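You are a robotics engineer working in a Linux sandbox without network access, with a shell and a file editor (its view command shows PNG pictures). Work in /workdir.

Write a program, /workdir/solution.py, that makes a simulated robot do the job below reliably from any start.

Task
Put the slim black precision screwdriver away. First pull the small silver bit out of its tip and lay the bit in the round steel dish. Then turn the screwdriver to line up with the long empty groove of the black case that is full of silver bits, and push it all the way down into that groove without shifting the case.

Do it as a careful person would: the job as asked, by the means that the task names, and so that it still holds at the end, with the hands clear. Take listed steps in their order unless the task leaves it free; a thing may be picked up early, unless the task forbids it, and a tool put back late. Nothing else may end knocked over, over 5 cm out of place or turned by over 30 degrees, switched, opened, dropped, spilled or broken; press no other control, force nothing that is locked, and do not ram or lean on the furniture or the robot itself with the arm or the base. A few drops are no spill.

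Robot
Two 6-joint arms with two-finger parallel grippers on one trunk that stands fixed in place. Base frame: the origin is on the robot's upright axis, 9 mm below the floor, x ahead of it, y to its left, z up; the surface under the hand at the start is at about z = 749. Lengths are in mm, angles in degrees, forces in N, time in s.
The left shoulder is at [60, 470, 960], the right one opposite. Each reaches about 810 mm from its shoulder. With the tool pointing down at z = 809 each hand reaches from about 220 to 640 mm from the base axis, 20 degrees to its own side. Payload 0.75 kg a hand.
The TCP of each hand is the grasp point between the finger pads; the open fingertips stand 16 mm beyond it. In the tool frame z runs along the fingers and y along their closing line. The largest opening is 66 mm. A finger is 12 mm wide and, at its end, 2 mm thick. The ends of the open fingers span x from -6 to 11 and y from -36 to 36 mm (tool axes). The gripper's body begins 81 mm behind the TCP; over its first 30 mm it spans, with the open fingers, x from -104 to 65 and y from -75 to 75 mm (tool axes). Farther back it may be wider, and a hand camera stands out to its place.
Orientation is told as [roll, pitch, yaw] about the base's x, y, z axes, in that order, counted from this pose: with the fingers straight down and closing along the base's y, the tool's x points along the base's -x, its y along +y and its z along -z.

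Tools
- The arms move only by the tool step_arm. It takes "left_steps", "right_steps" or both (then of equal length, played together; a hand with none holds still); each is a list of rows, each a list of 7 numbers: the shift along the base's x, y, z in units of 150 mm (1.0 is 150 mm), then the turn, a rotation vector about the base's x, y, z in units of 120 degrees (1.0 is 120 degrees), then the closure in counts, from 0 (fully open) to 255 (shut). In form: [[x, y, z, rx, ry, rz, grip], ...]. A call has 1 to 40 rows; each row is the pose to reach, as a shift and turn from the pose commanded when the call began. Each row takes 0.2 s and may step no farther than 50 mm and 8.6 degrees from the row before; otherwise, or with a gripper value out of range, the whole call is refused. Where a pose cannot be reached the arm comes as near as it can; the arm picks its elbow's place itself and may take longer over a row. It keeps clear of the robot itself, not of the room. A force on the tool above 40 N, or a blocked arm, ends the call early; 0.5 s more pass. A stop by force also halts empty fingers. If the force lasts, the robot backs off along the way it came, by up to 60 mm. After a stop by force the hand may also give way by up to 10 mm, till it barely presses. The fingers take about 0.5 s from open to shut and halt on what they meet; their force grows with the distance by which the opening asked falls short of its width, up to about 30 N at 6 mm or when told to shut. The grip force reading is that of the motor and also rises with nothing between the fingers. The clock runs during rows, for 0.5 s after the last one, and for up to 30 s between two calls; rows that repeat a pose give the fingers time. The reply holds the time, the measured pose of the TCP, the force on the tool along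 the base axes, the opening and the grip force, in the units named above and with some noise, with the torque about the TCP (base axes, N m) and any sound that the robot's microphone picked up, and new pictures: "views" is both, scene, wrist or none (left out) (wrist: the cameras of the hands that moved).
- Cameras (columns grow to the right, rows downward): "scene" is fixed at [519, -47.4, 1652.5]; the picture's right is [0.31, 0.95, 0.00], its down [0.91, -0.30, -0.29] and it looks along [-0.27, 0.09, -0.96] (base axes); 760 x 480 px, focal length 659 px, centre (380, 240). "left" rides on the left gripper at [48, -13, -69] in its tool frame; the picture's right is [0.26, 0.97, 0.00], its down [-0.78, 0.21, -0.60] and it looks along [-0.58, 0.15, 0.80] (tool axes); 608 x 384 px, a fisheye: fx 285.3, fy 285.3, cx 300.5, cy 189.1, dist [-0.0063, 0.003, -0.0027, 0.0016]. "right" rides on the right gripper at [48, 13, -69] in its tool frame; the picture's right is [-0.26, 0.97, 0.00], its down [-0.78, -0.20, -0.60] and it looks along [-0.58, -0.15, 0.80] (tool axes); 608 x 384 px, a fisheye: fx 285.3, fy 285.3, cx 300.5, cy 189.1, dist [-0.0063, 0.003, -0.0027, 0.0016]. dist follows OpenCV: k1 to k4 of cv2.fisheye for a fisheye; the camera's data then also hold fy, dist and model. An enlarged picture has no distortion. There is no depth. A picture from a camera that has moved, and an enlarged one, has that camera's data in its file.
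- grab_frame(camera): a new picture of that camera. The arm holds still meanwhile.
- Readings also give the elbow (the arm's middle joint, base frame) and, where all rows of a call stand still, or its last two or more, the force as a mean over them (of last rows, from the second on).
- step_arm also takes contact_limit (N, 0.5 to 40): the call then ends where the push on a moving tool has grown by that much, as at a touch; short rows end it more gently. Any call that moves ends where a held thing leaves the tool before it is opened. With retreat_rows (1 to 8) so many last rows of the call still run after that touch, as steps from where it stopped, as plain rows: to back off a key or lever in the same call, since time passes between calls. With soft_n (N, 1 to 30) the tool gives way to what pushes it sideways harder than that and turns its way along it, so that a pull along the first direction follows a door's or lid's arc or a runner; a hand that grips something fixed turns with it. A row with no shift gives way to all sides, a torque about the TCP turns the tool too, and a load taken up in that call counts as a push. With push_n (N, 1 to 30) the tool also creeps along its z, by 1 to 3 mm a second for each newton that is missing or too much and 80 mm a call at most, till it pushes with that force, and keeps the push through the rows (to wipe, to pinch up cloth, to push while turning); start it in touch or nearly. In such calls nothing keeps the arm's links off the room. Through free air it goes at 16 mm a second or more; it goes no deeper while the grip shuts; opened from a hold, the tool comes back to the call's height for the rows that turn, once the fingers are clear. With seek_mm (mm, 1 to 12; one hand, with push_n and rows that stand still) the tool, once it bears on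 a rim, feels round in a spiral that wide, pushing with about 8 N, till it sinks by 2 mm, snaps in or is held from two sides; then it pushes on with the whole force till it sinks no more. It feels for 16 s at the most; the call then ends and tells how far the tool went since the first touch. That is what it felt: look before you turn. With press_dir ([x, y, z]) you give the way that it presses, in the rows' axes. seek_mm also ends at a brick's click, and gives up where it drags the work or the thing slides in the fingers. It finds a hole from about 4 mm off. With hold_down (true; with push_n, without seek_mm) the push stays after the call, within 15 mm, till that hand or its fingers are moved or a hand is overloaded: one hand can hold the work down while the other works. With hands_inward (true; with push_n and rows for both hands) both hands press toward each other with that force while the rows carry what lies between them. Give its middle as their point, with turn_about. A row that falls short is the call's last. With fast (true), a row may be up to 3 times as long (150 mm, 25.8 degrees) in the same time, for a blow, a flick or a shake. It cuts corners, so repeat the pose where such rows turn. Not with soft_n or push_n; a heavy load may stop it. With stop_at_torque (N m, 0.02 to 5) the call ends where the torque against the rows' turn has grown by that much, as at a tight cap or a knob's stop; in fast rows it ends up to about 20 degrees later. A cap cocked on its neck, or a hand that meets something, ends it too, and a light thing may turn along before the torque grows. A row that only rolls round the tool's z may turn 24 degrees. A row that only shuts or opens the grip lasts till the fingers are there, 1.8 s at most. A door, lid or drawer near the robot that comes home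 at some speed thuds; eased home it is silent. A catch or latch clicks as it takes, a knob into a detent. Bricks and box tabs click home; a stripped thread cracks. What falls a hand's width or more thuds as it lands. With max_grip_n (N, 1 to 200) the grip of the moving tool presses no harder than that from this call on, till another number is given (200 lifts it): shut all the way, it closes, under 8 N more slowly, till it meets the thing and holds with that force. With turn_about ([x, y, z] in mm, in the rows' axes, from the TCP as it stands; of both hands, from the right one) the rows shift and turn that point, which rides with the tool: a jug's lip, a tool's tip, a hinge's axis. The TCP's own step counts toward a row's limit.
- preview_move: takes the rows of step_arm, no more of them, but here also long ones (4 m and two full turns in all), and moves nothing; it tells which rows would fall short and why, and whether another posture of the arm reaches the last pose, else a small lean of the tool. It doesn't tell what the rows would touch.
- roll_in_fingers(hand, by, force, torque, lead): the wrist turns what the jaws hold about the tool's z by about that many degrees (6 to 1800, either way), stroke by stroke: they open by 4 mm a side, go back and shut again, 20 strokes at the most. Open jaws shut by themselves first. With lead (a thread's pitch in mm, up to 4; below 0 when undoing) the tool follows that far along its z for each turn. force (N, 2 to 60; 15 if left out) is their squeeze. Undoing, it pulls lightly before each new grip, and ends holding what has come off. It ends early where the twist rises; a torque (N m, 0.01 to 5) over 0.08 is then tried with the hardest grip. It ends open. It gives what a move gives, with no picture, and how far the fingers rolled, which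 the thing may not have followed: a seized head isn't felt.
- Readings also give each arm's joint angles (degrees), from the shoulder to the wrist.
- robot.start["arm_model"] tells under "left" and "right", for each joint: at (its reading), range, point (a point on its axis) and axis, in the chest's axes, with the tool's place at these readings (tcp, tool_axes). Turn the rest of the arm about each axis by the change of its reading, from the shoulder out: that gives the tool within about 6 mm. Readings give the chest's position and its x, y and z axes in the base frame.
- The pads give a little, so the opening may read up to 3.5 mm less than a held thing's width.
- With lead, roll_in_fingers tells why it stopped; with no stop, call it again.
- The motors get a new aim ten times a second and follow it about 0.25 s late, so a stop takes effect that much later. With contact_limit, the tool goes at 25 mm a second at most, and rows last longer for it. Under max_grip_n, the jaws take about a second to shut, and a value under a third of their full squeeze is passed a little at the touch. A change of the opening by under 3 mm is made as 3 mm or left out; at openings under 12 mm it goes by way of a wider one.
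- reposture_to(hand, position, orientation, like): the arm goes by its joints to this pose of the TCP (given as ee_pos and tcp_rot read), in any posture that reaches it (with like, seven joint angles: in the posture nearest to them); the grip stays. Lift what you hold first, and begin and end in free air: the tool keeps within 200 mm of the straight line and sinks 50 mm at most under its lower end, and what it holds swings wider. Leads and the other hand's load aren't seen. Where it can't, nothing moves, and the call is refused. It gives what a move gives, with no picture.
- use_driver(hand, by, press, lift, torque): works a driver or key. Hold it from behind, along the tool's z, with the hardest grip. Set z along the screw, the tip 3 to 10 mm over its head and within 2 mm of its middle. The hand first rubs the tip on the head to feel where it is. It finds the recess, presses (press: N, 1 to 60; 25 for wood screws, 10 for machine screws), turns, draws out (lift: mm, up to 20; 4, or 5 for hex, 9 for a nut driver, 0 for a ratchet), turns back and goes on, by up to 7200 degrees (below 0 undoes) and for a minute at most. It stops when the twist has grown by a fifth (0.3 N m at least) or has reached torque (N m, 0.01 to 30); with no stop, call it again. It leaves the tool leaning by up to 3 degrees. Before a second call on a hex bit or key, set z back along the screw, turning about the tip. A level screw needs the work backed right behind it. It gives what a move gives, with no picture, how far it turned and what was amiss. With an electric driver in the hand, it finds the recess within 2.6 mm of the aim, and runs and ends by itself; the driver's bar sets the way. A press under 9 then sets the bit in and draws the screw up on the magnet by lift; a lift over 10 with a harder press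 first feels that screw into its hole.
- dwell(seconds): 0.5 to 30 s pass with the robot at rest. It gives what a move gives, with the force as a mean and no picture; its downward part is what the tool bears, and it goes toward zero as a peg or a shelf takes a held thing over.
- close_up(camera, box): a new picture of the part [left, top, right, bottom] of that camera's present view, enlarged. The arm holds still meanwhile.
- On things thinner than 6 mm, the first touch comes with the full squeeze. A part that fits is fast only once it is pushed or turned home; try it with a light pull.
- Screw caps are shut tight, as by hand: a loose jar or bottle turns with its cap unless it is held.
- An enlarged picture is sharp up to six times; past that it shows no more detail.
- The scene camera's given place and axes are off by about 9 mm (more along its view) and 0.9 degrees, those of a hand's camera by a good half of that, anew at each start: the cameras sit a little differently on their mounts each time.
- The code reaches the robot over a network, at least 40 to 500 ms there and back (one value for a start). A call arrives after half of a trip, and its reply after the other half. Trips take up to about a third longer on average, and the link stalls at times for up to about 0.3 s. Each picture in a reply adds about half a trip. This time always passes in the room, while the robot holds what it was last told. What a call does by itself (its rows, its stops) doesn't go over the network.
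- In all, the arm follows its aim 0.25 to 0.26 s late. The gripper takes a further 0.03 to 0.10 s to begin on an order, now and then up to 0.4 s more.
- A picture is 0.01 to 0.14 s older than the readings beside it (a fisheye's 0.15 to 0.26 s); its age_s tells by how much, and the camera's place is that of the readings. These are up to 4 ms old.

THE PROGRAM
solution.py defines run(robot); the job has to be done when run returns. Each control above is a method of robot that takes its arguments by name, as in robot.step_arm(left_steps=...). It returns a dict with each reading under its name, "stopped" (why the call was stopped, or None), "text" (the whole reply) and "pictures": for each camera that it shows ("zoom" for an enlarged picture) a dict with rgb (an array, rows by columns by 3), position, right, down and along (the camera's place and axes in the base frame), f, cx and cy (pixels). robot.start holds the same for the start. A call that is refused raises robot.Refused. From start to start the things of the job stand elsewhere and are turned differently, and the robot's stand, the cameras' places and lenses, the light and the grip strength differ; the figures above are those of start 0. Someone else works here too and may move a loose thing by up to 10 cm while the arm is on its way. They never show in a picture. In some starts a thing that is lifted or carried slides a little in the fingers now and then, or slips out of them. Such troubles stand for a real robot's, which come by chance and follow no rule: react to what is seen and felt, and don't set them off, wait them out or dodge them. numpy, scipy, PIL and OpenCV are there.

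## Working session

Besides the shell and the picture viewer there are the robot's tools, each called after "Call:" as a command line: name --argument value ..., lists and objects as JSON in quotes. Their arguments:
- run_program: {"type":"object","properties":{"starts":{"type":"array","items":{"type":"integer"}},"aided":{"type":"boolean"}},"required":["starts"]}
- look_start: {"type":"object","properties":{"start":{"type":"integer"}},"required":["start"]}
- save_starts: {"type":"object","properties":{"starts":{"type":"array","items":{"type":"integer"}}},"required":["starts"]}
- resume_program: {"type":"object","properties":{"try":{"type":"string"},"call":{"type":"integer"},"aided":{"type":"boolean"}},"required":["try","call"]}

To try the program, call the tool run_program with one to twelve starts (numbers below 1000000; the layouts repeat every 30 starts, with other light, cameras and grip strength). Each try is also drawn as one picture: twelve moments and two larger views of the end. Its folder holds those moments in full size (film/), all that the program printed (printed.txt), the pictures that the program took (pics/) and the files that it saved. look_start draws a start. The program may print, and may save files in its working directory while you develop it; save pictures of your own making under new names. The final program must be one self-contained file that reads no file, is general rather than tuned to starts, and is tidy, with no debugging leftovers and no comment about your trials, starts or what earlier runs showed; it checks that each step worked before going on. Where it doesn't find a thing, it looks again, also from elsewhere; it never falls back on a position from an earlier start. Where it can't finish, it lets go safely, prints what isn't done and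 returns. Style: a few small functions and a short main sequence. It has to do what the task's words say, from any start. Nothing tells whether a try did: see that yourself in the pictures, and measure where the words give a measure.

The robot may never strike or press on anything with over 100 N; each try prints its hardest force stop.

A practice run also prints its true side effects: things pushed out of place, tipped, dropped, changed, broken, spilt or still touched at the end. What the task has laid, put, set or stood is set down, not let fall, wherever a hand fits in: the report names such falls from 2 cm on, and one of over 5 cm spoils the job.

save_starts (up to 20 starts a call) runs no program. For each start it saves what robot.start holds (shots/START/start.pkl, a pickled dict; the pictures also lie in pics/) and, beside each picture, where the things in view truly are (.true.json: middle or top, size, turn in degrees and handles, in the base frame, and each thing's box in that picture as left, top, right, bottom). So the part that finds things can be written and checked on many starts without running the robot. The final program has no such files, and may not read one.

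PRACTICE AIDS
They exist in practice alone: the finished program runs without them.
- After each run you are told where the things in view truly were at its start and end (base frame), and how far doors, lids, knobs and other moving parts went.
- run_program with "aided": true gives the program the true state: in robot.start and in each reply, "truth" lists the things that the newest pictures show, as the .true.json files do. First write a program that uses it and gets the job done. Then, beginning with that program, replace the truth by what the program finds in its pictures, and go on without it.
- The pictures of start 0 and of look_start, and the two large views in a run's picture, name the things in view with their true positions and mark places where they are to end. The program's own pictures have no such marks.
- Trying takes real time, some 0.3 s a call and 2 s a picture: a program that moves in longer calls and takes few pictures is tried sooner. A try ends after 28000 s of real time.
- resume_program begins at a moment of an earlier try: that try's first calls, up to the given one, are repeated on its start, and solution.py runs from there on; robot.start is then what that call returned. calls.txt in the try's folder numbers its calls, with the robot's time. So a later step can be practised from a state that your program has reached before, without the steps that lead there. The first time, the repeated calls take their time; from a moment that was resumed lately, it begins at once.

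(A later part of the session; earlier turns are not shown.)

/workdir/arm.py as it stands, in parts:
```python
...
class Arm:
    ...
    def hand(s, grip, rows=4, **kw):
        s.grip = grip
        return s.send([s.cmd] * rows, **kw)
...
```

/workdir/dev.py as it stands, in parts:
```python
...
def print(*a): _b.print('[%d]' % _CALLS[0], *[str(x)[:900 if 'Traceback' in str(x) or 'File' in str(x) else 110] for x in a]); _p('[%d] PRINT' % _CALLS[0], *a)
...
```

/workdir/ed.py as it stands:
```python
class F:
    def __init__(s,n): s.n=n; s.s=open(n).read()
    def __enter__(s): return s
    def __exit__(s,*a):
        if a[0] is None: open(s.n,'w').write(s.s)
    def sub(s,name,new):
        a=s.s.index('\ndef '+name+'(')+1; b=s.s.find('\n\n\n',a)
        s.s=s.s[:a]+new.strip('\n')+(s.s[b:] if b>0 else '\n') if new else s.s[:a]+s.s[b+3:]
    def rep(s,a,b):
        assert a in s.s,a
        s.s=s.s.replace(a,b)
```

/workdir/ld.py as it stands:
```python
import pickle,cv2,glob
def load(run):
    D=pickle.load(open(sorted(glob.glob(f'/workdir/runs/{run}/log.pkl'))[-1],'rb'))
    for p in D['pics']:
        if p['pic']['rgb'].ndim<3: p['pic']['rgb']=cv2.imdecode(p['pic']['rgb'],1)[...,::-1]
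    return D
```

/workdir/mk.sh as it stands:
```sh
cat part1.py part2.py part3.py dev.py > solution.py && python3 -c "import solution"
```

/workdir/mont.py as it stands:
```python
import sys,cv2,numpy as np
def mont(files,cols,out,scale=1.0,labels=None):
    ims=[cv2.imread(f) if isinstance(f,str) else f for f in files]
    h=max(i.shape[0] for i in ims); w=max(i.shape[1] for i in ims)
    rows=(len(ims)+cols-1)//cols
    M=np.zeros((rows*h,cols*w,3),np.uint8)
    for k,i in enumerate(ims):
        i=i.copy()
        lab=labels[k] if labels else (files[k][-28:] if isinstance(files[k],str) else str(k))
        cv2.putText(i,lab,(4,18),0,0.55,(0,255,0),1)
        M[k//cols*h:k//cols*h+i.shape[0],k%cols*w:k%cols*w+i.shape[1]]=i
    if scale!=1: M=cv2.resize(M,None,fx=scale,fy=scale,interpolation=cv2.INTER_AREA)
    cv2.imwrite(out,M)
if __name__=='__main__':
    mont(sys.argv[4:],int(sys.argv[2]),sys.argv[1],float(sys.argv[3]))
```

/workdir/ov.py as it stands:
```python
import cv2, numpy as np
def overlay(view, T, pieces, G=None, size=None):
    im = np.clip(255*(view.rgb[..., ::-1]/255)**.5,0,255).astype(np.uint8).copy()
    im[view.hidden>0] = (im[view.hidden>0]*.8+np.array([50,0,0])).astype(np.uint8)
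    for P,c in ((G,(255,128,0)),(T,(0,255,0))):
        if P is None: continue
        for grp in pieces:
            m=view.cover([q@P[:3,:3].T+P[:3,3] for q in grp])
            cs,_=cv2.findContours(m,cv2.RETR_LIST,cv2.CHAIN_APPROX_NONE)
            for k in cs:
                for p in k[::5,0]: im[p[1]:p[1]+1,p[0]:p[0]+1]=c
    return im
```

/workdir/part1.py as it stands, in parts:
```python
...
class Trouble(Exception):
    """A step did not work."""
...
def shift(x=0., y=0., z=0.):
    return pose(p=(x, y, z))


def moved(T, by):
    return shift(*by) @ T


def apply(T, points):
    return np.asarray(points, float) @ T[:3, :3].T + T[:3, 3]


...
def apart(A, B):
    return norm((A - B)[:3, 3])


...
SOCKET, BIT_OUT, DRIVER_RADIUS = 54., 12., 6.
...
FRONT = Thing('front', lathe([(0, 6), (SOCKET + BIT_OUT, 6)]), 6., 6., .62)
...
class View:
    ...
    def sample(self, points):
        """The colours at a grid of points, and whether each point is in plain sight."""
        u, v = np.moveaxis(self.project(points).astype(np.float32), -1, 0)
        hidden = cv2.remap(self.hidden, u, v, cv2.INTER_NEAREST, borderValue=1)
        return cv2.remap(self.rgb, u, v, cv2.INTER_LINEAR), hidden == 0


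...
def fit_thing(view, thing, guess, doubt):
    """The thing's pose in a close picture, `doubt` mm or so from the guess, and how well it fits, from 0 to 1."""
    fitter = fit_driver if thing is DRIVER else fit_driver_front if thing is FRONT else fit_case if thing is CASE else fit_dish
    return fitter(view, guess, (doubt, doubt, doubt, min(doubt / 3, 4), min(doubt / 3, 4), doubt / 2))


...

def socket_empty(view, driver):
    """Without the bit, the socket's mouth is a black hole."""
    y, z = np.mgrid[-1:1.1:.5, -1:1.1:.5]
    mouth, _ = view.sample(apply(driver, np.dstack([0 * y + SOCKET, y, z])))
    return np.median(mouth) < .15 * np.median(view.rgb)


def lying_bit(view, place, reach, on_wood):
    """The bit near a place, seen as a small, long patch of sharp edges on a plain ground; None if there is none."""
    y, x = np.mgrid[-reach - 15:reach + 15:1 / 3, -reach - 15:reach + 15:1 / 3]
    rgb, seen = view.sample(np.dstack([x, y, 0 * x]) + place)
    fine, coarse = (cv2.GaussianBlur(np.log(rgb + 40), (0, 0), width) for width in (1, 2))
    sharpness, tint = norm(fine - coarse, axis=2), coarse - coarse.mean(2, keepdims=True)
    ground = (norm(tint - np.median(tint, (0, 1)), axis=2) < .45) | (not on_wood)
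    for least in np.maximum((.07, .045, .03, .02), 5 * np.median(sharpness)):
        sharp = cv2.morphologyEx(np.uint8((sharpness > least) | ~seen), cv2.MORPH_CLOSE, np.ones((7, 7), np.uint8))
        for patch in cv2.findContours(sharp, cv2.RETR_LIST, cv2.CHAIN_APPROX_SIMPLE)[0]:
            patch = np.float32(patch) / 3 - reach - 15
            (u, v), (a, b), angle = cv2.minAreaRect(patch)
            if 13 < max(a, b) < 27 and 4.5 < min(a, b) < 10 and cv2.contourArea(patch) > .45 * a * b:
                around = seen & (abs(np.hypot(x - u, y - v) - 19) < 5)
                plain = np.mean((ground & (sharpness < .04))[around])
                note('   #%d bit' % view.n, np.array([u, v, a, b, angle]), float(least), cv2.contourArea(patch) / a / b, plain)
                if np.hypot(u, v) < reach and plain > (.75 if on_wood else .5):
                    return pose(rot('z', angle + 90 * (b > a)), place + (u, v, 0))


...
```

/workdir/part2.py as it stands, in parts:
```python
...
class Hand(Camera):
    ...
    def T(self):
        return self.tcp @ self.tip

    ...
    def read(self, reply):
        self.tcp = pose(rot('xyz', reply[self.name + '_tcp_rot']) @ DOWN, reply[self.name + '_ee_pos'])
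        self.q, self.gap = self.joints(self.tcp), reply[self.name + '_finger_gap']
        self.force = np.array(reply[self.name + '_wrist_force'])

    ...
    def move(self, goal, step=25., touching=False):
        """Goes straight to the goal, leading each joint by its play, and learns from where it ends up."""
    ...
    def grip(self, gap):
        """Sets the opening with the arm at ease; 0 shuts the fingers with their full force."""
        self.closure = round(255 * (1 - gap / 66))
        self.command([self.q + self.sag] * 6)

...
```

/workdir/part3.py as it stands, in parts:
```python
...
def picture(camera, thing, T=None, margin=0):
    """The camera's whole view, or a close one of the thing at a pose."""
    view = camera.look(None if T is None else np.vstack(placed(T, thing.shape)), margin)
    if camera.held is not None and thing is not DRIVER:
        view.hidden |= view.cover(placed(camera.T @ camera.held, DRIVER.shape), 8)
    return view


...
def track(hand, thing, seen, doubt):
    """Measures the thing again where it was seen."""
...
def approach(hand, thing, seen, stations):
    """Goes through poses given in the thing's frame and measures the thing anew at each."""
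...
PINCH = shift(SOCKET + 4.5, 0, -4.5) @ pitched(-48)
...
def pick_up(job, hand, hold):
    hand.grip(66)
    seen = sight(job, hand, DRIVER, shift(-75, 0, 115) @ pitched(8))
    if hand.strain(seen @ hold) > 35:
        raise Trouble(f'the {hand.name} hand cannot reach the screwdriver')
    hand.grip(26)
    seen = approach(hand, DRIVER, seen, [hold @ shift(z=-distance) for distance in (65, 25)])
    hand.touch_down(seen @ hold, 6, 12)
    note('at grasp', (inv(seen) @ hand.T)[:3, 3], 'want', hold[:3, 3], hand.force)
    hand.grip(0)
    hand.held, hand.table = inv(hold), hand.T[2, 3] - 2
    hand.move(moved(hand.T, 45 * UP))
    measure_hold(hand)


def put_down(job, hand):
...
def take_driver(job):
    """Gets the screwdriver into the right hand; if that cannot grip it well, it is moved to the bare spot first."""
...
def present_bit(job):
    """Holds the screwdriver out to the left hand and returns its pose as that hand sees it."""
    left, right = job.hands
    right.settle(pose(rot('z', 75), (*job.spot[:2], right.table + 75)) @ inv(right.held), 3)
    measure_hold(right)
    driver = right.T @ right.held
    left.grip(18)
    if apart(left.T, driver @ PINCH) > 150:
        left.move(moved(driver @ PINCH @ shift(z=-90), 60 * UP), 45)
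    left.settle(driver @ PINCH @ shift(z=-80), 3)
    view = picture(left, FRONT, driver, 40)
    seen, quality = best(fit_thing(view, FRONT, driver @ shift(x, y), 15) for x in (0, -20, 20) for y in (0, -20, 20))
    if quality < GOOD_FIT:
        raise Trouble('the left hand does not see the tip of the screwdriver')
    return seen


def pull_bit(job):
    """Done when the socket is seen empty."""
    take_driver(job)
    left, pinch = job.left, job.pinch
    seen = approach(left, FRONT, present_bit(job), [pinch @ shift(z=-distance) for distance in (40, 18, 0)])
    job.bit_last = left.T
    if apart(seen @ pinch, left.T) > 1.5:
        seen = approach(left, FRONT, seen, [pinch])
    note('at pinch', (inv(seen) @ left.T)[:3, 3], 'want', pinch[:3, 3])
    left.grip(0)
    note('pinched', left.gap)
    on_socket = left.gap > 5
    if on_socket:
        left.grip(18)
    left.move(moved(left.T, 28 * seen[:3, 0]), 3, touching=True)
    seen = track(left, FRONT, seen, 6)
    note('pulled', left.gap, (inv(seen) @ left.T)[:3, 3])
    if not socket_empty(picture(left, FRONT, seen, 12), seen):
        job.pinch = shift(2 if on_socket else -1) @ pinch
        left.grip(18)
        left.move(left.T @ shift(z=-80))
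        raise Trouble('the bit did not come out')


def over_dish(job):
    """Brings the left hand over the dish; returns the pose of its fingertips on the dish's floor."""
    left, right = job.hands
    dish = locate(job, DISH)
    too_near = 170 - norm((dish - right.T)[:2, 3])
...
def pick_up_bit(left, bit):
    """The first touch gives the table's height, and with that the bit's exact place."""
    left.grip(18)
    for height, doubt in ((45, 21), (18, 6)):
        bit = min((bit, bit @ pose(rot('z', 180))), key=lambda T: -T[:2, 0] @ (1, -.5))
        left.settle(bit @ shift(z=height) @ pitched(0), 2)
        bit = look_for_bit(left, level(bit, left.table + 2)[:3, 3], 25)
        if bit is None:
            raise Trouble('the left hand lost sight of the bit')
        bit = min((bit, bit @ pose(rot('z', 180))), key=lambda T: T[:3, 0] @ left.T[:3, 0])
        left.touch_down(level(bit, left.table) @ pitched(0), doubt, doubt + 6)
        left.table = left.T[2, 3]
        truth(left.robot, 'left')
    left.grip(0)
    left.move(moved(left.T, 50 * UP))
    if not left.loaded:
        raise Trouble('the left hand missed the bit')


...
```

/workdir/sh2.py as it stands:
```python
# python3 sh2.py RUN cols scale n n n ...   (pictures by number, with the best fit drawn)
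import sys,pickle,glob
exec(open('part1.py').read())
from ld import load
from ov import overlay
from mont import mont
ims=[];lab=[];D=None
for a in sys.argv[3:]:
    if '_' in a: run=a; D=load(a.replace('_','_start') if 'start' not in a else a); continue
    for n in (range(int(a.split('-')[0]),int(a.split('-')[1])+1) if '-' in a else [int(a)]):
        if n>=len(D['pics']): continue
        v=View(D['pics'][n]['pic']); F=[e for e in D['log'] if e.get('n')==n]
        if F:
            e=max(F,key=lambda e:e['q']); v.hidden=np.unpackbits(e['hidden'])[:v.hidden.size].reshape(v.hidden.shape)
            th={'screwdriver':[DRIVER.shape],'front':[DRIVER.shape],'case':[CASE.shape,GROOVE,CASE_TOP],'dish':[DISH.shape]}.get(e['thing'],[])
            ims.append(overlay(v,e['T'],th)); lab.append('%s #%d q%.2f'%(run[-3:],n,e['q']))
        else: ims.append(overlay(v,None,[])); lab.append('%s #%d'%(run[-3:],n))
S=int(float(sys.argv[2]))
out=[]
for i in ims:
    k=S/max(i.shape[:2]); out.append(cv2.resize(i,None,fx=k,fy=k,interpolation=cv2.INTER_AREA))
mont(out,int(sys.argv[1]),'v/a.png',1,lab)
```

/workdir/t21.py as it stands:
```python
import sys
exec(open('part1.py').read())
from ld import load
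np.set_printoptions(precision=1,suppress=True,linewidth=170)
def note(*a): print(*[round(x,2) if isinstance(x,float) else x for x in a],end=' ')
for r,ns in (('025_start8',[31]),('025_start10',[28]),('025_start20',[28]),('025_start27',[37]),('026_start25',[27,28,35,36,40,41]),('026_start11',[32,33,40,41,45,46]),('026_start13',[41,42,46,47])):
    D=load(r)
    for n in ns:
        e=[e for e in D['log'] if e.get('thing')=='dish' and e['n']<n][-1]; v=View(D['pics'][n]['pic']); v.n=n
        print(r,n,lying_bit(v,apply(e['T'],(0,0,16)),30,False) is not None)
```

```bash
cd /workdir && python3 - <<'E'
from ed import F
with F('part1.py') as f:
    f.rep("cv2.GaussianBlur(np.log(rgb + 40), (0, 0), width)","cv2.GaussianBlur(np.log(rgb + 40) - .5 * np.log(300 - rgb), (0, 0), width)")
    f.sub('socket_empty','''
def socket_empty(view, guess):
    """Without the bit, the socket's mouth is a black hole."""
    driver, quality = fit_thing(view, FRONT, guess, 3)
    y, z = np.mgrid[-1:1.1:.5, -1:1.1:.5]
    mouth, _ = view.sample(apply(driver, np.dstack([0 * y + SOCKET, y, z])))
    return quality > FRONT.least_fit and np.median(mouth) < .12 * np.median(view.rgb)
''')
s=open('t21.py').read()
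s=s.replace("('026_start13',[41,42,46,47])):","('026_start13',[41,42,46,47]),('027_start46',[32,33,37,38]),*[('027_start%d'%k,None) for k in (31,33,36,37,39,42,44,45,47)]):").replace("    for n in ns:","    for n in ns or [[e['n'] for e in D['log'] if e.get('thing')=='dish'][-1]+1]:").replace("def note(*a): print(*[round(x,2) if isinstance(x,float) else x for x in a],end=' ')","def note(*a): np.hypot(*a[1][:2])<30 and print(*[round(x,2) if isinstance(x,float) else x for x in a[1:]],end=' ')")
open('t21.py','w').write(s)
E
python3 t21.py
```

```text
025_start8 31 False
025_start10 28 False
025_start20 28 False
025_start27 37 False
026_start25 27 False
[ 1.5  0.7  6.8 13.4 45. ] 0.07 0.46 0.99 026_start25 28 True
[-0.8 -0.8 23.   9.7 90. ] 0.07 0.57 1.0 026_start25 35 True
026_start25 36 False
026_start25 40 False
026_start25 41 False
026_start11 32 False
[ 2.9  2.2  8.4 14.4 56.3] 0.07 0.54 1.0 026_start11 33 True
026_start11 40 False
026_start11 41 False
026_start11 45 False
026_start11 46 False
026_start13 41 False
026_start13 42 False
026_start13 46 False
026_start13 47 False
[ 6.6 18.2  9.9 18.6  6.6] 0.04 0.56 0.77 027_start46 32 True
027_start46 33 False
027_start46 37 False
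027_start46 38 False
[-2.6 -2.8 22.9  9.7 85.7] 0.07 0.56 1.0 027_start31 32 True
[ 1.7 -5.6 26.5  9.8 72.6] 0.07 0.49 1.0 027_start33 32 True
[-0.1 -2.  22.5 10.  72.5] 0.07 0.55 1.0 027_start36 32 True
027_start37 36 False
027_start39 33 False
027_start42 32 False
[ 1.7 -4.3  8.8 22.8  8.9] 0.07 0.6 1.0 027_start44 32 True
027_start45 32 False
027_start47 37 False
```

```bash
cd /workdir && python3 - <<'E'
from ed import F
with F('part1.py') as f:
    f.rep("np.maximum((.07, .045, .03, .02), 5 * np.median(sharpness))","np.maximum(np.geomspace(.2, .05 if on_wood else .03, 8), 5 * np.median(sharpness))")
E
python3 t21.py | awk '{printf "%s; ", $0}'; echo; echo; sed -i 's/np.log(rgb + 40) - .5 \* np.log(300 - rgb)/np.log(rgb + 40)/; s/np.geomspace(.2, .05 if on_wood else .03, 8)/np.geomspace(.12, .04 if on_wood else .01, 9)/' part1.py; python3 t21.py| awk '{printf "%s; ", $0}'
```

```text
025_start8 31 False; 025_start10 28 False; 025_start20 28 False; 025_start27 37 False; 026_start25 27 False; [ 1.5  0.7  6.8 13.9 45. ] 0.07 0.46 0.99 026_start25 28 True; [-1.6 -1.4 21.5  5.8 84.8] 0.2 0.75 1.0 026_start25 35 True; [-2.  -1.   7.5 21.9  4.4] 0.2 0.57 0.99 026_start25 36 True; [-0.8 -1.2 21.8  5.9 85. ] 0.2 0.76 1.0 026_start25 40 True; [-0.8 -0.4  7.8 22.   4.5] 0.2 0.56 0.98 026_start25 41 True; 026_start11 32 False; [ 3.   2.4  8.7 15.  68.2] 0.07 0.52 1.0 026_start11 33 True; [ 3.8 -3.5 22.3  7.7 90. ] 0.2 0.56 0.99 026_start11 40 True; [ 3.4 -2.1  9.1 19.7 14.3] 0.15 0.48 1.0 026_start11 41 True; [ 4.5 -2.7 22.   7.7 90. ] 0.2 0.55 1.0 026_start11 45 True; [ 3.9 -2.1  9.2 19.8 14.3] 0.15 0.48 1.0 026_start11 46 True; [  4.1 -15.5   5.4  23.2  14.7] 0.2 0.65 0.92 026_start13 41 True; 026_start13 42 False; [  3.  -14.6   5.3  23.1  14.7] 0.2 0.65 0.9 026_start13 46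 True; 026_start13 47 False; [ 6.6 18.2  9.9 18.6  6.6] 0.04 0.56 0.77 027_start46 32 True; 027_start46 33 False; [-3.9 -4.2  5.6 22.   8.4] 0.2 0.68 0.96 027_start46 37 True; 027_start46 38 False; [-3.9 -3.3 21.3  5.6 81.9] 0.2 0.77 1.0 027_start31 32 True; [ 1.8 -7.5 22.4  5.5 80.5] 0.2 0.67 0.99 027_start33 32 True; [ 0.  -2.1 21.8  5.8 83.7] 0.2 0.77 1.0 027_start36 32 True; [ 5.  -2.6  7.4 21.8 12.5] 0.2 0.59 0.97 027_start37 36 True; [ 3.3 -3.2  8.2 21.8 19.2] 0.15 0.56 0.98 027_start39 33 True; [-4.5 -3.  21.6  5.9 81.9] 0.2 0.77 1.0 027_start42 32 True; [ 1.5 -4.7 21.3  5.7 90. ] 0.2 0.71 1.0 027_start44 32 True; [-0.3 -1.5 10.  21.4  8.6] 0.15 0.46 0.99 027_start45 32 True; [ 1.9 -7.4  6.7 22.8  3.6] 0.2 0.47 0.99 027_start47 37 True; 

025_start8 31 False; 025_start10 28 False; 025_start20 28 False; 025_start27 37 False; 026_start25 27 False; 026_start25 28 False; [-1.6 -1.3 21.6  5.8 85. ] 0.12 0.77 1.0 026_start25 35 True; [-1.9 -0.9  7.5 21.6  5.2] 0.12 0.57 1.0 026_start25 36 True; [-0.6 -0.9 22.5  5.8 83.9] 0.12 0.71 1.0 026_start25 40 True; [-1.1 -0.4  7.1 21.9  4.8] 0.12 0.58 1.0 026_start25 41 True; 026_start11 32 False; 026_start11 33 False; [ 3.9 -3.6  7.5 22.3  2.2] 0.12 0.56 1.0 026_start11 40 True; [ 3.4 -1.9  8.6 20.3 12.1] 0.09 0.52 1.0 026_start11 41 True; [ 4.5 -2.7 22.   7.7 90. ] 0.12 0.55 1.0 026_start11 45 True; [ 3.8 -1.8  8.6 20.3 11.9] 0.09 0.52 1.0 026_start11 46 True; [  4.1 -15.3   5.2  23.3  14.6] 0.12 0.66 0.96 026_start13 41 True; 026_start13 42 False; [  3.  -14.5   5.2  23.2  14. ] 0.12 0.64 0.94 026_start13 46 True; 026_start13 47 False; 027_start46 32 False; 027_start46 33 False; 027_start46 37 False; 027_start46 38 False; [-3.8 -2.9 22.   5.5 81.9] 0.12 0.75 1.0 027_start31 32 True; [ 1.9 -7.3 22.7  5.4 80.5] 0.12 0.74 1.0 027_start33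 32 True; [ 0.1 -2.  22.2  5.9 83.2] 0.12 0.77 1.0 027_start36 32 True; [ 4.7 -2.5  7.8 21.7 10.9] 0.12 0.55 1.0 027_start37 36 True; [ 3.1 -3.2  7.5 21.8 18.1] 0.09 0.61 1.0 027_start39 33 True; [-4.5 -2.9 21.6  5.8 81.9] 0.12 0.77 1.0 027_start42 32 True; [ 1.2 -4.4  5.9 22.1  4.7] 0.12 0.68 1.0 027_start44 32 True; [-0.8 -1.4  9.  21.7  8.6] 0.09 0.52 1.0 027_start45 32 True; [ 2.3 -7.3  6.7 22.7  8.4] 0.12 0.66 1.0 027_start47 37 True; 
```

```bash
cd /workdir && python3 - <<'E'
from ed import F
with F('part1.py') as f:
    f.rep("np.log(rgb + 40), (0, 0), width","np.log(rgb + 40) - .5 * np.log(300 - rgb), (0, 0), width")
    f.rep("np.geomspace(.12, .04 if on_wood else .01, 9)","np.geomspace(.25, .04 if on_wood else .1, 7)")
    f.rep("if 13 < max(a, b) < 27","if 16 < max(a, b) < 27")
with F('part3.py') as f:
    f.rep("""    hand.grip(0)
    hand.held, hand.table = inv(hold), hand.T[2, 3] - 2
""","""    hand.grip(0)
    if not 9 < hand.gap < 14:
        hand.grip(26)
        raise Trouble(f'the {hand.name} hand missed the screwdriver')
    hand.held, hand.table = inv(hold), hand.T[2, 3] - 2
""")
    f.rep("""    left.grip(18)
    if apart(left.T, driver @ PINCH) > 150:""","""    if not left.loaded:
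        left.grip(18)
    if apart(left.T, driver @ PINCH) > 150:""")
    f.sub('pull_bit','''
def pull_bit(job):
    """Done when the bit is held clear of the socket, or the socket is seen empty."""
    take_driver(job)
    left, pinch = job.left, job.pinch
    seen = approach(left, FRONT, present_bit(job), [pinch @ shift(z=-40)])
    if job.bit_last is not None and (left.loaded or socket_empty(picture(left, FRONT, seen, 12), seen)):
        return
    seen = approach(left, FRONT, seen, [pinch @ shift(z=-18), pinch])
    if apart(seen @ pinch, left.T) > 1.5:
        seen = approach(left, FRONT, seen, [pinch])
    note('at pinch', (inv(seen) @ left.T)[:3, 3], 'want', pinch[:3, 3])
    job.bit_last = left.T
    left.grip(0)
    note('pinched', left.gap)
    on_socket = left.gap > 5
    if on_socket:
        left.grip(18)
    left.move(moved(left.T, 28 * seen[:3, 0]), 3, touching=True)
    seen = track(left, FRONT, seen, 6)
    note('pulled', left.gap, (inv(seen) @ left.T)[:3, 3])
    held_clear = left.loaded and apart(seen @ pinch, left.T) > 15
    if not held_clear and not socket_empty(picture(left, FRONT, seen, 12), seen):
        job.pinch = shift(2 if on_socket else -1) @ PINCH
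        left.grip(18)
        left.move(left.T @ shift(z=-80))
        raise Trouble('the bit did not come out')
''')
    f.rep("""    left.grip(18)
    for height, doubt in ((45, 21), (18, 6)):""","""    left.grip(28)
    for height, doubt in ((45, 21), (24, 6)):""")
E
python3 t21.py | awk '{printf "%s; ", $(NF-2) " " $(NF-1) " " $NF}'; sh mk.sh
```

```text
025_start8 31 False; 025_start10 28 False; 025_start20 28 False; 025_start27 37 False; 026_start25 27 False; 026_start25 28 False; 026_start25 35 True; 026_start25 36 True; 026_start25 40 True; 026_start25 41 True; 026_start11 32 False; 026_start11 33 False; 026_start11 40 True; 026_start11 41 True; 026_start11 45 True; 026_start11 46 True; 026_start13 41 True; 026_start13 42 True; 026_start13 46 True; 026_start13 47 False; 027_start46 32 False; 027_start46 33 False; 027_start46 37 True; 027_start46 38 False; 027_start31 32 True; 027_start33 32 True; 027_start36 32 True; 027_start37 36 True; 027_start39 33 True; 027_start42 32 True; 027_start44 32 True; 027_start45 32 True; 027_start47 37 True; 
```

Call:
run_program --starts '[0,1,2,48,49,51,52,53]'

```text
start 0: the program ran to its end; ended at 227 s after 172 calls; force stops 0; side effects: none; picture: runs/028_start0/film.png
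truly, at the start (base frame, mm): precision screwdriver middle [449.0, 29.0, 755.0], turned 7.0 degrees; steel parts dish middle [447.0, 133.0, 764.0], turned 165.0 degrees; bit case groove top [362.0, -120.0, 756.0], turned 168.0 degrees; nut socket bit middle [371.0, -175.0, 770.0], turned 168.0 degrees; nut socket bit middle [385.0, -178.0, 770.0], turned 168.0 degrees; nut socket bit middle [400.0, -181.0, 770.0], turned 168.0 degrees; nut socket bit middle [414.0, -184.0, 770.0], turned 168.0 degrees; thick hex bit middle [374.0, -164.0, 770.0], turned 168.0 degrees; thick hex bit middle [388.0, -167.0, 770.0], turned 168.0 degrees; thick hex bit middle [402.0, -170.0, 770.0], turned 168.0 degrees; nut socket bit middle [428.0, -187.0, 770.0], turned 168.0 degrees; pointed bit middle [392.0, -79.0, 770.0], turned 168.0 degrees; thin hex bit middle [376.0, -154.0, 770.0], turned 168.0 degrees; thin hex bit middle [390.0, -157.0, 770.0], turned 168.0 degrees; thick hex bit middle [416.0, -174.0, 770.0], turned 168.0 degrees; thin hex bit middle [404.0, -160.0, 770.0], turned 168.0 degrees
truly, at the end (base frame, mm): precision screwdriver middle [362.0, -120.0, 763.0], turned 167.0 degrees; steel parts dish middle [446.0, 133.0, 764.0], turned 165.0 degrees; bit case groove top [362.0, -120.0, 756.0], turned 167.0 degrees; motor driver board middle [534.0, 394.0, 755.0], turned 3.0 degrees; soldering iron stand middle [575.0, 486.0, 772.0], turned 3.0 degrees; nut socket bit middle [371.0, -175.0, 770.0], turned 168.0 degrees; nut socket bit middle [386.0, -178.0, 770.0], turned 168.0 degrees; nut socket bit middle [400.0, -181.0, 770.0], turned 168.0 degrees; nut socket bit middle [414.0, -184.0, 770.0], turned 168.0 degrees; nut socket bit middle [428.0,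 -187.0, 770.0], turned 168.0 degrees; thick hex bit middle [374.0, -164.0, 770.0], turned 168.0 degrees; thick hex bit middle [388.0, -167.0, 770.0], turned 168.0 degrees; thick hex bit middle [402.0, -170.0, 770.0], turned 168.0 degrees; thick hex bit middle [416.0, -173.0, 770.0], turned 168.0 degrees; thin hex bit middle [376.0, -153.0, 770.0], turned 168.0 degrees; thick hex bit middle [430.0, -177.0, 770.0], turned 168.0 degrees
truly, parts that move: charger start button slides from 0 (shut) to 2 (open) mm: -0 at the start, -0 to -0 on the way, -0 at the end; checker test button slides from 0 (shut) to 2 (open) mm: -0 at the start, -0 to -0 on the way, -0 at the end; black clamp screw turns from 0 (shut) to 771 (open) degrees: 0 at the start, 0 to 0 on the way, 0 at the end; silver clamp screw turns from 0 (shut) to 771 (open) degrees: 0 at the start, 0 to 0 on the way, 0 at the end

start 1: the program ran to its end; ended at 157 s after 118 calls; force stops 0; side effects: driver is still touched; picture: runs/028_start1/film.png
truly, at the start (base frame, mm): precision screwdriver middle [478.0, 7.0, 744.0], turned 3.0 degrees; steel parts dish middle [342.0, 250.0, 752.0], turned 93.0 degrees; bit case groove top [380.0, -135.0, 744.0], turned 163.0 degrees; nut socket bit middle [385.0, -191.0, 758.0], turned 163.0 degrees; nut socket bit middle [399.0, -195.0, 758.0], turned 163.0 degrees; thick hex bit middle [388.0, -181.0, 758.0], turned 163.0 degrees; nut socket bit middle [413.0, -199.0, 758.0], turned 163.0 degrees; thick hex bit middle [402.0, -185.0, 758.0], turned 163.0 degrees; thin hex bit middle [391.0, -170.0, 758.0], turned 163.0 degrees; thin hex bit middle [405.0, -174.0, 758.0], turned 163.0 degrees; nut socket bit middle [427.0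, -204.0, 758.0], turned 163.0 degrees; flat-tip bit middle [394.0, -160.0, 758.0], turned 163.0 degrees; thick hex bit middle [416.0, -189.0, 758.0], turned 163.0 degrees; nut socket bit middle [401.0, -139.0, 758.0], turned 163.0 degrees; pointed bit middle [398.0, -149.0, 758.0], turned 163.0 degrees; nut socket bit middle [415.0, -143.0, 758.0], turned 163.0 degrees
truly, at the end (base frame, mm): precision screwdriver middle [351.0, -328.0, 850.0], turned -107.0 degrees; steel parts dish middle [342.0, 250.0, 752.0], turned 93.0 degrees; bit case groove top [380.0, -135.0, 744.0], turned 163.0 degrees; nut socket bit middle [385.0, -191.0, 758.0], turned 163.0 degrees; nut socket bit middle [399.0, -195.0, 758.0], turned 163.0 degrees; nut socket bit middle [413.0, -199.0, 758.0], turned 163.0 degrees; nut socket bit middle [427.0, -204.0, 758.0], turned 163.0 degrees; nut socket bit middle [440.0, -208.0, 758.0], turned 163.0 degrees; thick hex bit middle [388.0, -181.0, 758.0], turned 163.0 degrees; thick hex bit middle [402.0, -185.0, 758.0], turned 163.0 degrees; thick hex bit middle [416.0, -189.0, 758.0], turned 163.0 degrees; thick hex bit middle [430.0, -193.0, 758.0], turned 163.0 degrees; thin hex bit middle [391.0, -170.0, 758.0], turned 163.0 degrees; thick hex bit middle [444.0, -197.0, 758.0], turned 163.0 degrees; thin hex bit middle [405.0, -174.0, 758.0], turned 163.0 degrees; thin hex bit middle [419.0, -179.0, 758.0], turned 163.0 degrees
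truly, parts that move: charger start button slides from 0 (shut) to 2 (open) mm: -0 at the start, -0 to -0 on the way, -0 at the end; checker test button slides from 0 (shut) to 2 (open) mm: -0 at the start, -0 to -0 on the way, -0 at the end
[63] lay_bit: the left arm was stopped: stopped in row 4 (left hand): the held thing left the tool; the commanded p
[93] lay_bit: the bit is neither in the dish nor on the table
[118] lay_bit: the bit is neither in the dish nor on the table
[118] Traceback (most recent call last):
  File "solution.py", line 1051, in run
    try: _run(_Robot(robot))
         ~~~~^^^^^^^^^^^^^^^
  File "solution.py", line 997, in run
    persist(step, job, 8 if step in (pull_bit, lay_driver) else 3)
    ~~~~~~~^^^^^^^^^^^^^^^^^^^^^^^^^^^^^^^^^^^^^^^^^^^^^^^^^^^^^^^
  File "solution.py", line 985, in persist
    return step(job)
  File "solution.py", line 1064, in lay_bit
    _lay_bit(job)
    ~~~~~~~~^^^^^
  File "solution.py", line 906, in lay_bit
    raise Trouble('the bit is neither in the dish nor on the table')
<run_path>.Trouble: the bit is neither in the dish nor on the table

start 2: the program ran to its end; ended at 638 s after 417 calls; force stops 0; side effects: none; picture: runs/028_start2/film.png
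truly, at the start (base frame, mm): precision screwdriver middle [467.0, 92.0, 748.0], turned 10.0 degrees; steel parts dish middle [420.0, 387.0, 757.0], turned 12.0 degrees; bit case groove top [386.0, -60.0, 749.0], turned 170.0 degrees; nut socket bit middle [397.0, -115.0, 763.0], turned 170.0 degrees; nut socket bit middle [411.0, -118.0, 763.0], turned 170.0 degrees; nut socket bit middle [407.0, -61.0, 763.0], turned 170.0 degrees; thick hex bit middle [413.0, -107.0, 763.0], turned 170.0 degrees; nut socket bit middle [426.0, -120.0, 763.0], turned 170.0 degrees; nut socket bit middle [421.0, -64.0, 763.0], turned 170.0 degrees; nut socket bit middle [440.0, -123.0, 763.0], turned 170.0 degrees; nut socket bit middle [435.0, -67.0, 763.0], turned 170.0 degrees; bit case middle [421.0, -67.0, 752.0], turned 170.0 degrees; nut socket bit middle [450.0, -69.0, 763.0], turned 170.0 degrees; nut socket bit middle [454.0, -125.0, 763.0], turned 170.0 degrees; kitchen scale tare button middle [595.0, -178.0, 761.0], slid to -0.0 (shut 0.0, open 2.0); checker test button middle [594.0, 214.0, 770.0], slid to -0.0 (shut 0.0, open 2.0)
truly, at the end (base frame, mm): precision screwdriver middle [385.0, -62.0, 755.0], turned -10.0 degrees; steel parts dish middle [419.0, 387.0, 757.0], turned 12.0 degrees; bit case groove top [386.0, -59.0, 749.0], turned 170.0 degrees; cross-head bit middle [423.0, 388.0, 758.0], turned -157.0 degrees; motor driver board middle [537.0, 460.0, 747.0], turned 5.0 degrees; brass tip cleaner middle [500.0, 718.0, 754.0], turned -175.0 degrees; solder reel middle [535.0, 656.0, 753.0], turned 25.0 degrees; soldering iron stand middle [575.0, 553.0, 766.0], turned 5.0 degrees; soldering iron middle [606.0, 556.0, 777.0], turned 8.0 degrees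; solder wick spool middle [571.0, 721.0, 746.0], turned 55.0 degrees
truly, parts that move: kitchen scale tare button slides from 0 (shut) to 2 (open) mm: -0 at the start, -0 to -0 on the way, -0 at the end; checker test button slides from 0 (shut) to 2 (open) mm: -0 at the start, -0 to -0 on the way, -0 at the end; charger start button slides from 0 (shut) to 2 (open) mm: -0 at the start, -0 to -0 on the way, -0 at the end; silver clamp screw turns from 0 (shut) to 771 (open) degrees: 0 at the start, 0 to 0 on the way, 0 at the end
[81] pull_bit: the right arm was stopped: stopped in row 4 (right hand): the held thing left the tool; the commande
[124] pull_bit: the left arm was stopped: stopped in row 12 (left hand): the held thing left the tool; the commanded
[155] lay_bit: the right arm was stopped: stopped in row 7 (right hand): the held thing left the tool; the commanded
[235] lay_driver: the right arm was stopped: stopped in row 4 (right hand): the held thing left the tool; the comman
[298] lay_driver: the right arm was stopped: stopped in row 4 (right hand): the held thing left the tool; the comman
[320] lay_driver: the right arm was stopped: stopped in row 4 (right hand): the held thing left the tool; the comman
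[345] lay_driver: the right arm was stopped: stopped in row 4 (right hand): the held thing left the tool; the comman

start 48: the program ran to its end; ended at 249 s after 165 calls; force stops 0; side effects: none; picture: runs/028_start48/film.png
truly, at the start (base frame, mm): precision screwdriver middle [503.0, 147.0, 737.0], turned 12.0 degrees; steel parts dish middle [494.0, 367.0, 746.0], turned 43.0 degrees; bit case groove top [426.0, -8.0, 738.0], turned 171.0 degrees; nut socket bit middle [439.0, -63.0, 752.0], turned 171.0 degrees; nut socket bit middle [454.0, -65.0, 752.0], turned 171.0 degrees; nut socket bit middle [468.0, -67.0, 752.0], turned 171.0 degrees; thick hex bit middle [441.0, -52.0, 752.0], turned 171.0 degrees; thick hex bit middle [455.0, -54.0, 752.0], turned 171.0 degrees; nut socket bit middle [482.0, -69.0, 752.0], turned 171.0 degrees; thin hex bit middle [443.0, -41.0, 752.0], turned 171.0 degrees; thick hex bit middle [470.0, -56.0, 752.0], turned 171.0 degrees; thin hex bit middle [457.0, -43.0, 752.0], turned 171.0 degrees; nut socket bit middle [497.0, -71.0, 752.0], turned 171.0 degrees; flat-tip bit middle [444.0, -30.0, 752.0], turned 171.0 degrees; thick hex bit middle [484.0, -58.0, 752.0], turned 171.0 degrees; thin hex bit middle [471.0, -46.0, 752.0], turned 171.0 degrees
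truly, at the end (base frame, mm): precision screwdriver middle [426.0, -14.0, 744.0], turned 80.0 degrees; steel parts dish middle [493.0, 367.0, 746.0], turned 44.0 degrees; bit case groove top [426.0, -9.0, 738.0], turned 171.0 degrees; cross-head bit middle [495.0, 367.0, 747.0], turned 15.0 degrees; motor driver board middle [564.0, 516.0, 736.0], turned 6.0 degrees; soldering iron stand middle [599.0, 610.0, 754.0], turned 6.0 degrees; brass tip cleaner middle [520.0, 772.0, 743.0], turned 6.0 degrees; solder reel middle [556.0, 712.0, 742.0], turned 26.0 degrees
truly, parts that move: checker test button slides from 0 (shut) to 2 (open) mm: -0 at the start, -0 to -0 on the way, -0 at the end; charger start button slides from 0 (shut) to 2 (open) mm: -0 at the start, -0 to -0 on the way, -0 at the end; kitchen scale tare button slides from 0 (shut) to 2 (open) mm: -0 at the start, -0 to -0 on the way, -0 at the end

start 49: the program ran to its end; ended at 283 s after 208 calls; force stops 0; side effects: none; picture: runs/028_start49/film.png
truly, at the start (base frame, mm): precision screwdriver middle [457.0, 135.0, 741.0], turned 12.0 degrees; steel parts dish middle [269.0, 215.0, 749.0], turned -89.0 degrees; bit case groove top [381.0, -21.0, 741.0], turned 171.0 degrees; nut socket bit middle [394.0, -75.0, 756.0], turned 172.0 degrees; nut socket bit middle [408.0, -77.0, 755.0], turned 172.0 degrees; thick hex bit middle [395.0, -64.0, 756.0], turned 172.0 degrees; thin hex bit middle [397.0, -54.0, 756.0], turned 172.0 degrees; thick hex bit middle [410.0, -67.0, 756.0], turned 172.0 degrees; nut socket bit middle [422.0, -79.0, 756.0], turned 172.0 degrees; flat-tip bit middle [398.0, -43.0, 756.0], turned 172.0 degrees; thin hex bit middle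 [411.0, -56.0, 756.0], turned 172.0 degrees; pointed bit middle [400.0, -32.0, 756.0], turned 172.0 degrees; nut socket bit middle [402.0, -21.0, 755.0], turned 172.0 degrees; thick hex bit middle [424.0, -69.0, 756.0], turned 172.0 degrees; flat-tip bit middle [413.0, -45.0, 756.0], turned 172.0 degrees; nut socket bit middle [437.0, -82.0, 756.0], turned 172.0 degrees
truly, at the end (base frame, mm): precision screwdriver middle [381.0, -20.0, 748.0], turned 82.0 degrees; steel parts dish middle [268.0, 216.0, 749.0], turned -89.0 degrees; bit case groove top [381.0, -21.0, 741.0], turned 171.0 degrees; motor driver board middle [517.0, 504.0, 740.0], turned 6.0 degrees; cross-head bit middle [267.0, 211.0, 750.0], turned -19.0 degrees; soldering iron stand middle [552.0, 598.0, 758.0], turned 6.0 degrees; brass tip cleaner middle [473.0, 760.0, 748.0], turned 6.0 degrees; solder reel middle [509.0, 700.0, 745.0], turned 26.0 degrees; soldering iron middle [583.0, 602.0, 769.0], turned 10.0 degrees; charger start button middle [623.0, 420.0, 762.0], slid to -0.0 (shut 0.0, open 2.0); battery charger middle [634.0, 451.0, 750.0], turned 6.0 degrees
truly, parts that move: charger start button slides from 0 (shut) to 2 (open) mm: -0 at the start, -0 to -0 on the way, -0 at the end; checker test button slides from 0 (shut) to 2 (open) mm: -0 at the start, -0 to -0 on the way, -0 at the end; kitchen scale tare button slides from 0 (shut) to 2 (open) mm: -0 at the start, -0 to -0 on the way, -0 at the end
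[93] lay_bit: the left arm was stopped: stopped in row 6 (left hand): the held thing left the tool; the commanded p

start 51: the program ran to its end; ended at 198 s after 145 calls; force stops 0; side effects: none; picture: runs/028_start51/film.png
truly, at the start (base frame, mm): precision screwdriver middle [472.0, 8.0, 754.0], turned 1.0 degrees; steel parts dish middle [363.0, 187.0, 762.0], turned 144.0 degrees; bit case groove top [368.0, -130.0, 755.0], turned 161.0 degrees; nut socket bit middle [370.0, -185.0, 769.0], turned 161.0 degrees; nut socket bit middle [384.0, -190.0, 769.0], turned 161.0 degrees; nut socket bit middle [397.0, -195.0, 769.0], turned 161.0 degrees; nut socket bit middle [411.0, -200.0, 769.0], turned 161.0 degrees; thick hex bit middle [374.0, -175.0, 769.0], turned 161.0 degrees; thick hex bit middle [387.0, -180.0, 769.0], turned 161.0 degrees; thick hex bit middle [401.0, -185.0, 769.0], turned 161.0 degrees; nut socket bit middle [425.0, -205.0, 769.0], turned 161.0 degrees; thin hex bit middle [377.0, -165.0, 769.0], turned 161.0 degrees; thin hex bit middle [391.0, -170.0, 769.0], turned 161.0 degrees; thick hex bit middle [415.0, -190.0, 769.0], turned 161.0 degrees; thin hex bit middle [405.0, -174.0, 769.0], turned 161.0 degrees; flat-tip bit middle [381.0, -154.0, 769.0], turned 161.0 degrees
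truly, at the end (base frame, mm): precision screwdriver middle [369.0, -129.0, 761.0], turned 70.0 degrees; steel parts dish middle [362.0, 188.0, 762.0], turned 144.0 degrees; bit case groove top [368.0, -129.0, 755.0], turned 161.0 degrees; nut socket bit middle [370.0, -185.0, 769.0], turned 161.0 degrees; nut socket bit middle [384.0, -190.0, 769.0], turned 161.0 degrees; nut socket bit middle [398.0, -195.0, 769.0], turned 161.0 degrees; nut socket bit middle [411.0, -200.0, 769.0], turned 161.0 degrees; cross-head bit middle [364.0, 180.0, 763.0], turned 163.0 degrees; nut socket bit middle [425.0, -204.0, 769.0], turned 161.0 degrees; thick hex bit middle [388.0, -180.0, 769.0], turned 161.0 degrees; thick hex bit middle [401.0, -184.0, 769.0], turned 161.0 degrees; thick hex bit middle [415.0, -189.0, 769.0], turned 161.0 degrees; thick hex bit middle [429.0, -194.0, 769.0], turned 161.0 degrees; thin hex bit middle [378.0, -164.0, 769.0], turned 161.0 degrees; thin hex bit middle [391.0, -169.0, 769.0], turned 161.0 degrees; thin hex bit middle [405.0, -174.0, 769.0], turned 161.0 degrees
truly, parts that move: charger start button slides from 0 (shut) to 2 (open) mm: -0 at the start, -0 to -0 on the way, -0 at the end

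start 52: the program ran to its end; ended at 240 s after 189 calls; force stops 0; side effects: none; picture: runs/028_start52/film.png
truly, at the start (base frame, mm): precision screwdriver middle [445.0, 47.0, 753.0], turned 0.0 degrees; steel parts dish middle [267.0, 247.0, 761.0], turned -57.0 degrees; bit case groove top [339.0, -90.0, 753.0], turned 160.0 degrees; nut socket bit middle [382.0, -161.0, 768.0], turned 160.0 degrees; nut socket bit middle [368.0, -156.0, 768.0], turned 160.0 degrees; nut socket bit middle [395.0, -166.0, 768.0], turned 160.0 degrees; nut socket bit middle [354.0, -151.0, 767.0], turned 160.0 degrees; nut socket bit middle [341.0, -146.0, 768.0], turned 160.0 degrees; thick hex bit middle [385.0, -150.0, 768.0], turned 160.0 degrees; thick hex bit middle [372.0, -145.0, 768.0], turned 160.0 degrees; thick hex bit middle [399.0, -155.0, 768.0], turned 160.0 degrees; thick hex bit middle [358.0, -140.0, 768.0], turned 160.0 degrees; thick hex bit middle [344.0, -135.0, 768.0], turned 160.0 degrees; thin hex bit middle [389.0, -140.0, 768.0], turned 160.0 degrees; thin hex bit middle [375.0, -135.0, 768.0], turned 160.0 degrees; thin hex bit middle [403.0, -145.0, 768.0], turned 160.0 degrees
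truly, at the end (base frame, mm): precision screwdriver middle [340.0, -90.0, 760.0], turned 70.0 degrees; steel parts dish middle [266.0, 247.0, 761.0], turned -56.0 degrees; bit case groove top [339.0, -89.0, 753.0], turned 160.0 degrees; cross-head bit middle [265.0, 243.0, 762.0], turned -15.0 degrees; pliers middle [560.0, -559.0, 754.0], turned 95.0 degrees; motor driver board middle [578.0, 396.0, 752.0], turned -5.0 degrees; nut socket bit middle [382.0, -160.0, 767.0], turned 160.0 degrees; nut socket bit middle [368.0, -155.0, 767.0], turned 160.0 degrees; nut socket bit middle [395.0, -165.0, 768.0], turned 160.0 degrees; nut socket bit middle [355.0, -150.0, 767.0], turned 160.0 degrees; nut socket bit middle [341.0, -145.0, 768.0], turned 160.0 degrees; kitchen scale tare button middle [525.0, -241.0, 766.0], slid to -0.0 (shut 0.0, open 2.0); thick hex bit middle [386.0, -150.0, 768.0], turned 160.0 degrees; thick hex bit middle [372.0, -145.0, 768.0], turned 160.0 degrees; thick hex bit middle [399.0, -155.0, 768.0], turned 160.0 degrees; thick hex bit middle [358.0, -140.0, 768.0], turned 160.0 degrees
truly, parts that move: checker test button slides from 0 (shut) to 2 (open) mm: -0 at the start, -0 to -0 on the way, -0 at the end; charger start button slides from 0 (shut) to 2 (open) mm: -0 at the start, -0 to -0 on the way, -0 at the end; kitchen scale tare button slides from 0 (shut) to 2 (open) mm: -0 at the start, -0 to -0 on the way, -0 at the end
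[143] lay_driver: the case is no longer where the right hand saw it

start 53: the program ran to its end; ended at 261 s after 169 calls; force stops 0; side effects: none; picture: runs/028_start53/film.png
truly, at the start (base frame, mm): precision screwdriver middle [460.0, 119.0, 741.0], turned 10.0 degrees; steel parts dish middle [461.0, 325.0, 749.0], turned 162.0 degrees; bit case groove top [379.0, -34.0, 742.0], turned 170.0 degrees; nut socket bit middle [391.0, -88.0, 756.0], turned 170.0 degrees; thick hex bit middle [393.0, -78.0, 756.0], turned 170.0 degrees; thin hex bit middle [395.0, -67.0, 756.0], turned 170.0 degrees; nut socket bit middle [405.0, -91.0, 756.0], turned 170.0 degrees; nut socket bit middle [400.0, -35.0, 756.0], turned 170.0 degrees; flat-tip bit middle [397.0, -56.0, 756.0], turned 170.0 degrees; pointed bit middle [398.0, -45.0, 756.0], turned 170.0 degrees; thick hex bit middle [407.0, -80.0, 756.0], turned 170.0 degrees; thin hex bit middle [409.0, -69.0, 756.0], turned 170.0 degrees; nut socket bit middle [419.0, -94.0, 756.0], turned 170.0 degrees; nut socket bit middle [415.0, -37.0, 756.0], turned 170.0 degrees; flat-tip bit middle [411.0, -59.0, 756.0], turned 170.0 degrees; pointed bit middle [413.0, -48.0, 756.0], turned 170.0 degrees
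truly, at the end (base frame, mm): precision screwdriver middle [378.0, -34.0, 748.0], turned 80.0 degrees; steel parts dish middle [461.0, 325.0, 749.0], turned 162.0 degrees; bit case groove top [379.0, -33.0, 742.0], turned 170.0 degrees; cross-head bit middle [465.0, 319.0, 750.0], turned 5.0 degrees; motor driver board middle [531.0, 486.0, 740.0], turned 5.0 degrees; soldering iron stand middle [568.0, 580.0, 758.0], turned 5.0 degrees; soldering iron middle [600.0, 583.0, 770.0], turned 8.0 degrees; charger start button middle [635.0, 400.0, 762.0], slid to -0.0 (shut 0.0, open 2.0); battery charger middle [646.0, 431.0, 750.0], turned 5.0 degrees
truly, parts that move: checker test button slides from 0 (shut) to 2 (open) mm: -0 at the start, -0 to -0 on the way, -0 at the end; charger start button slides from 0 (shut) to 2 (open) mm: -0 at the start, -0 to -0 on the way, -0 at the end; kitchen scale tare button slides from 0 (shut) to 2 (open) mm: -0 at the start, -0 to -0 on the way, -0 at the end
```

```bash
cd /workdir && awk '/at pinch/{f=1} f' runs/028_start1/notes.txt | cut -c1-140 | grep -v "dish d\|front d\|File\|~~\|^    " | head -20; python3 - <<'E'
from ld import load
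D=load('028_start1'); print([(n,p['call']) for n,p in enumerate(D['pics']) if 60<p['call']<95])
E
grep "pinched\|pulled\|at grasp\|STOPPED" runs/028_start2/notes.txt runs/028_start49/notes.txt -h | cut -c1-70; python3 sh2.py 4 350 028_1 21 25-31
```

```text
[59] at pinch [58.9  0.4 -3.4] want [58.5  0.  -4.5]
[60] pinched 2.9
[61] SOUND heard: pop
[62] pulled 2.9 [86.9 -1.4 -5.8]
[62] == lay_bit
[63] STOPPED stopped in row 4 (left hand): the held thing left the tool; the commanded pose is now the measured one
[63] PRINT lay_bit: the left arm was stopped: stopped in row 4 (left hand): the held thing left the tool; the commanded pose is now the meas
[75]    #26 bit [-36.6  39.3  25.    6.3  37.2] 0.25 0.53 0.86
[75]    #26 bit [-36.9  39.   25.8   7.   37.8] 0.21 0.58 0.86
[75]    #26 bit [-36.9  39.2  26.1   7.2  37.7] 0.18 0.6 0.86
[75]    #26 bit [-36.9  39.   26.3   7.4  38.1] 0.16 0.6 0.86
[75]    #26 bit [-37.   39.   26.3   7.7  38.4] 0.14 0.6 0.86
[75]    #26 bit [-36.9  38.9  26.3   7.9  38.9] 0.12 0.6 0.86
[75]    #26 bit [-36.9  38.8  26.3   8.1  39.4] 0.1 0.6 0.86
[81]    #28 bit [-46.7  54.9   6.8  24.4  14.7] 0.05 0.72 0.89
[83]    #29 bit [-49.7 -12.   24.5   5.6  78.7] 0.04 0.69 0.58
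[87]    #31 bit [-38.5  12.2  25.2   4.6  74.9] 0.07 0.62 0.44
[87]    #31 bit [-51.9 -11.6  19.    5.8  39.1] 0.07 0.72 0.51
[87]    #31 bit [-46.8  54.7   5.8  21.8  41.3] 0.04 0.7 0.44
[91]    #33 bit [ 70.7 -14.7  23.3   8.   90. ] 0.25 0.57 0.81
[(22, 62), (23, 69), (24, 70), (25, 73), (26, 75), (27, 77), (28, 81), (29, 83), (30, 85), (31, 87), (32, 89), (33, 91), (34, 93)]
[41] at grasp [-8.9  1.7 -7.7] want [-8.   0.  -3.9] [  5.8 -10.5  11.
[79] at grasp [-8.7  0.2 -4.2] want [-8.   0.  -3.9] [ 0.4  3.8 11. ]
[81] STOPPED stopped in row 4 (right hand): the held thing left the to
[105] at grasp [-6.7  2.3 -4. ] want [-8.   0.  -3.9] [ 3.8 17.   9.6]
[123] pinched 3.0
[124] STOPPED stopped in row 12 (left hand): the held thing left the t
[155] STOPPED stopped in row 7 (right hand): the held thing left the t
[233] at grasp [-7.5  0.3 -7.5] want [-8.   0.  -5.6] [ 5.3  8.6 15. ]
[235] STOPPED stopped in row 4 (right hand): the held thing left the t
[255] at grasp [-6.6 -1.4 -7.3] want [-8.   0.  -5.6] [ 8.  10.4 12.1]
[296] at grasp [-6.9  0.9 -4.1] want [-8.   0.  -3.9] [1.7 7.9 4.3]
[298] STOPPED stopped in row 4 (right hand): the held thing left the t
[318] at grasp [-7.3 -0.9 -4.2] want [-8.   0.  -3.9] [ 4.4 16.2  9.8]
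[320] STOPPED stopped in row 4 (right hand): the held thing left the t
[343] at grasp [-9.6  0.2 -4.5] want [-8.   0.  -3.9] [ 1.6 13.6 13.2]
[345] STOPPED stopped in row 4 (right hand): the held thing left the t
[374] at grasp [-6.7  1.6  0.3] want [-8.   0.  -3.9] [1.7 7.  4.1]
[36] at grasp [-8.  -0.5 -5.8] want [-8.   0.  -3.9] [ 3.1 -5.9 13. ]
[70] at grasp [-8.  -0.4 -4.7] want [-8.   0.  -3.9] [ 3.1 14.   9.5]
[89] pinched 3.0
[91] pulled 3.0 [84.5 -1.6 -4. ]
[93] STOPPED stopped in row 6 (left hand): the held thing left the too
```

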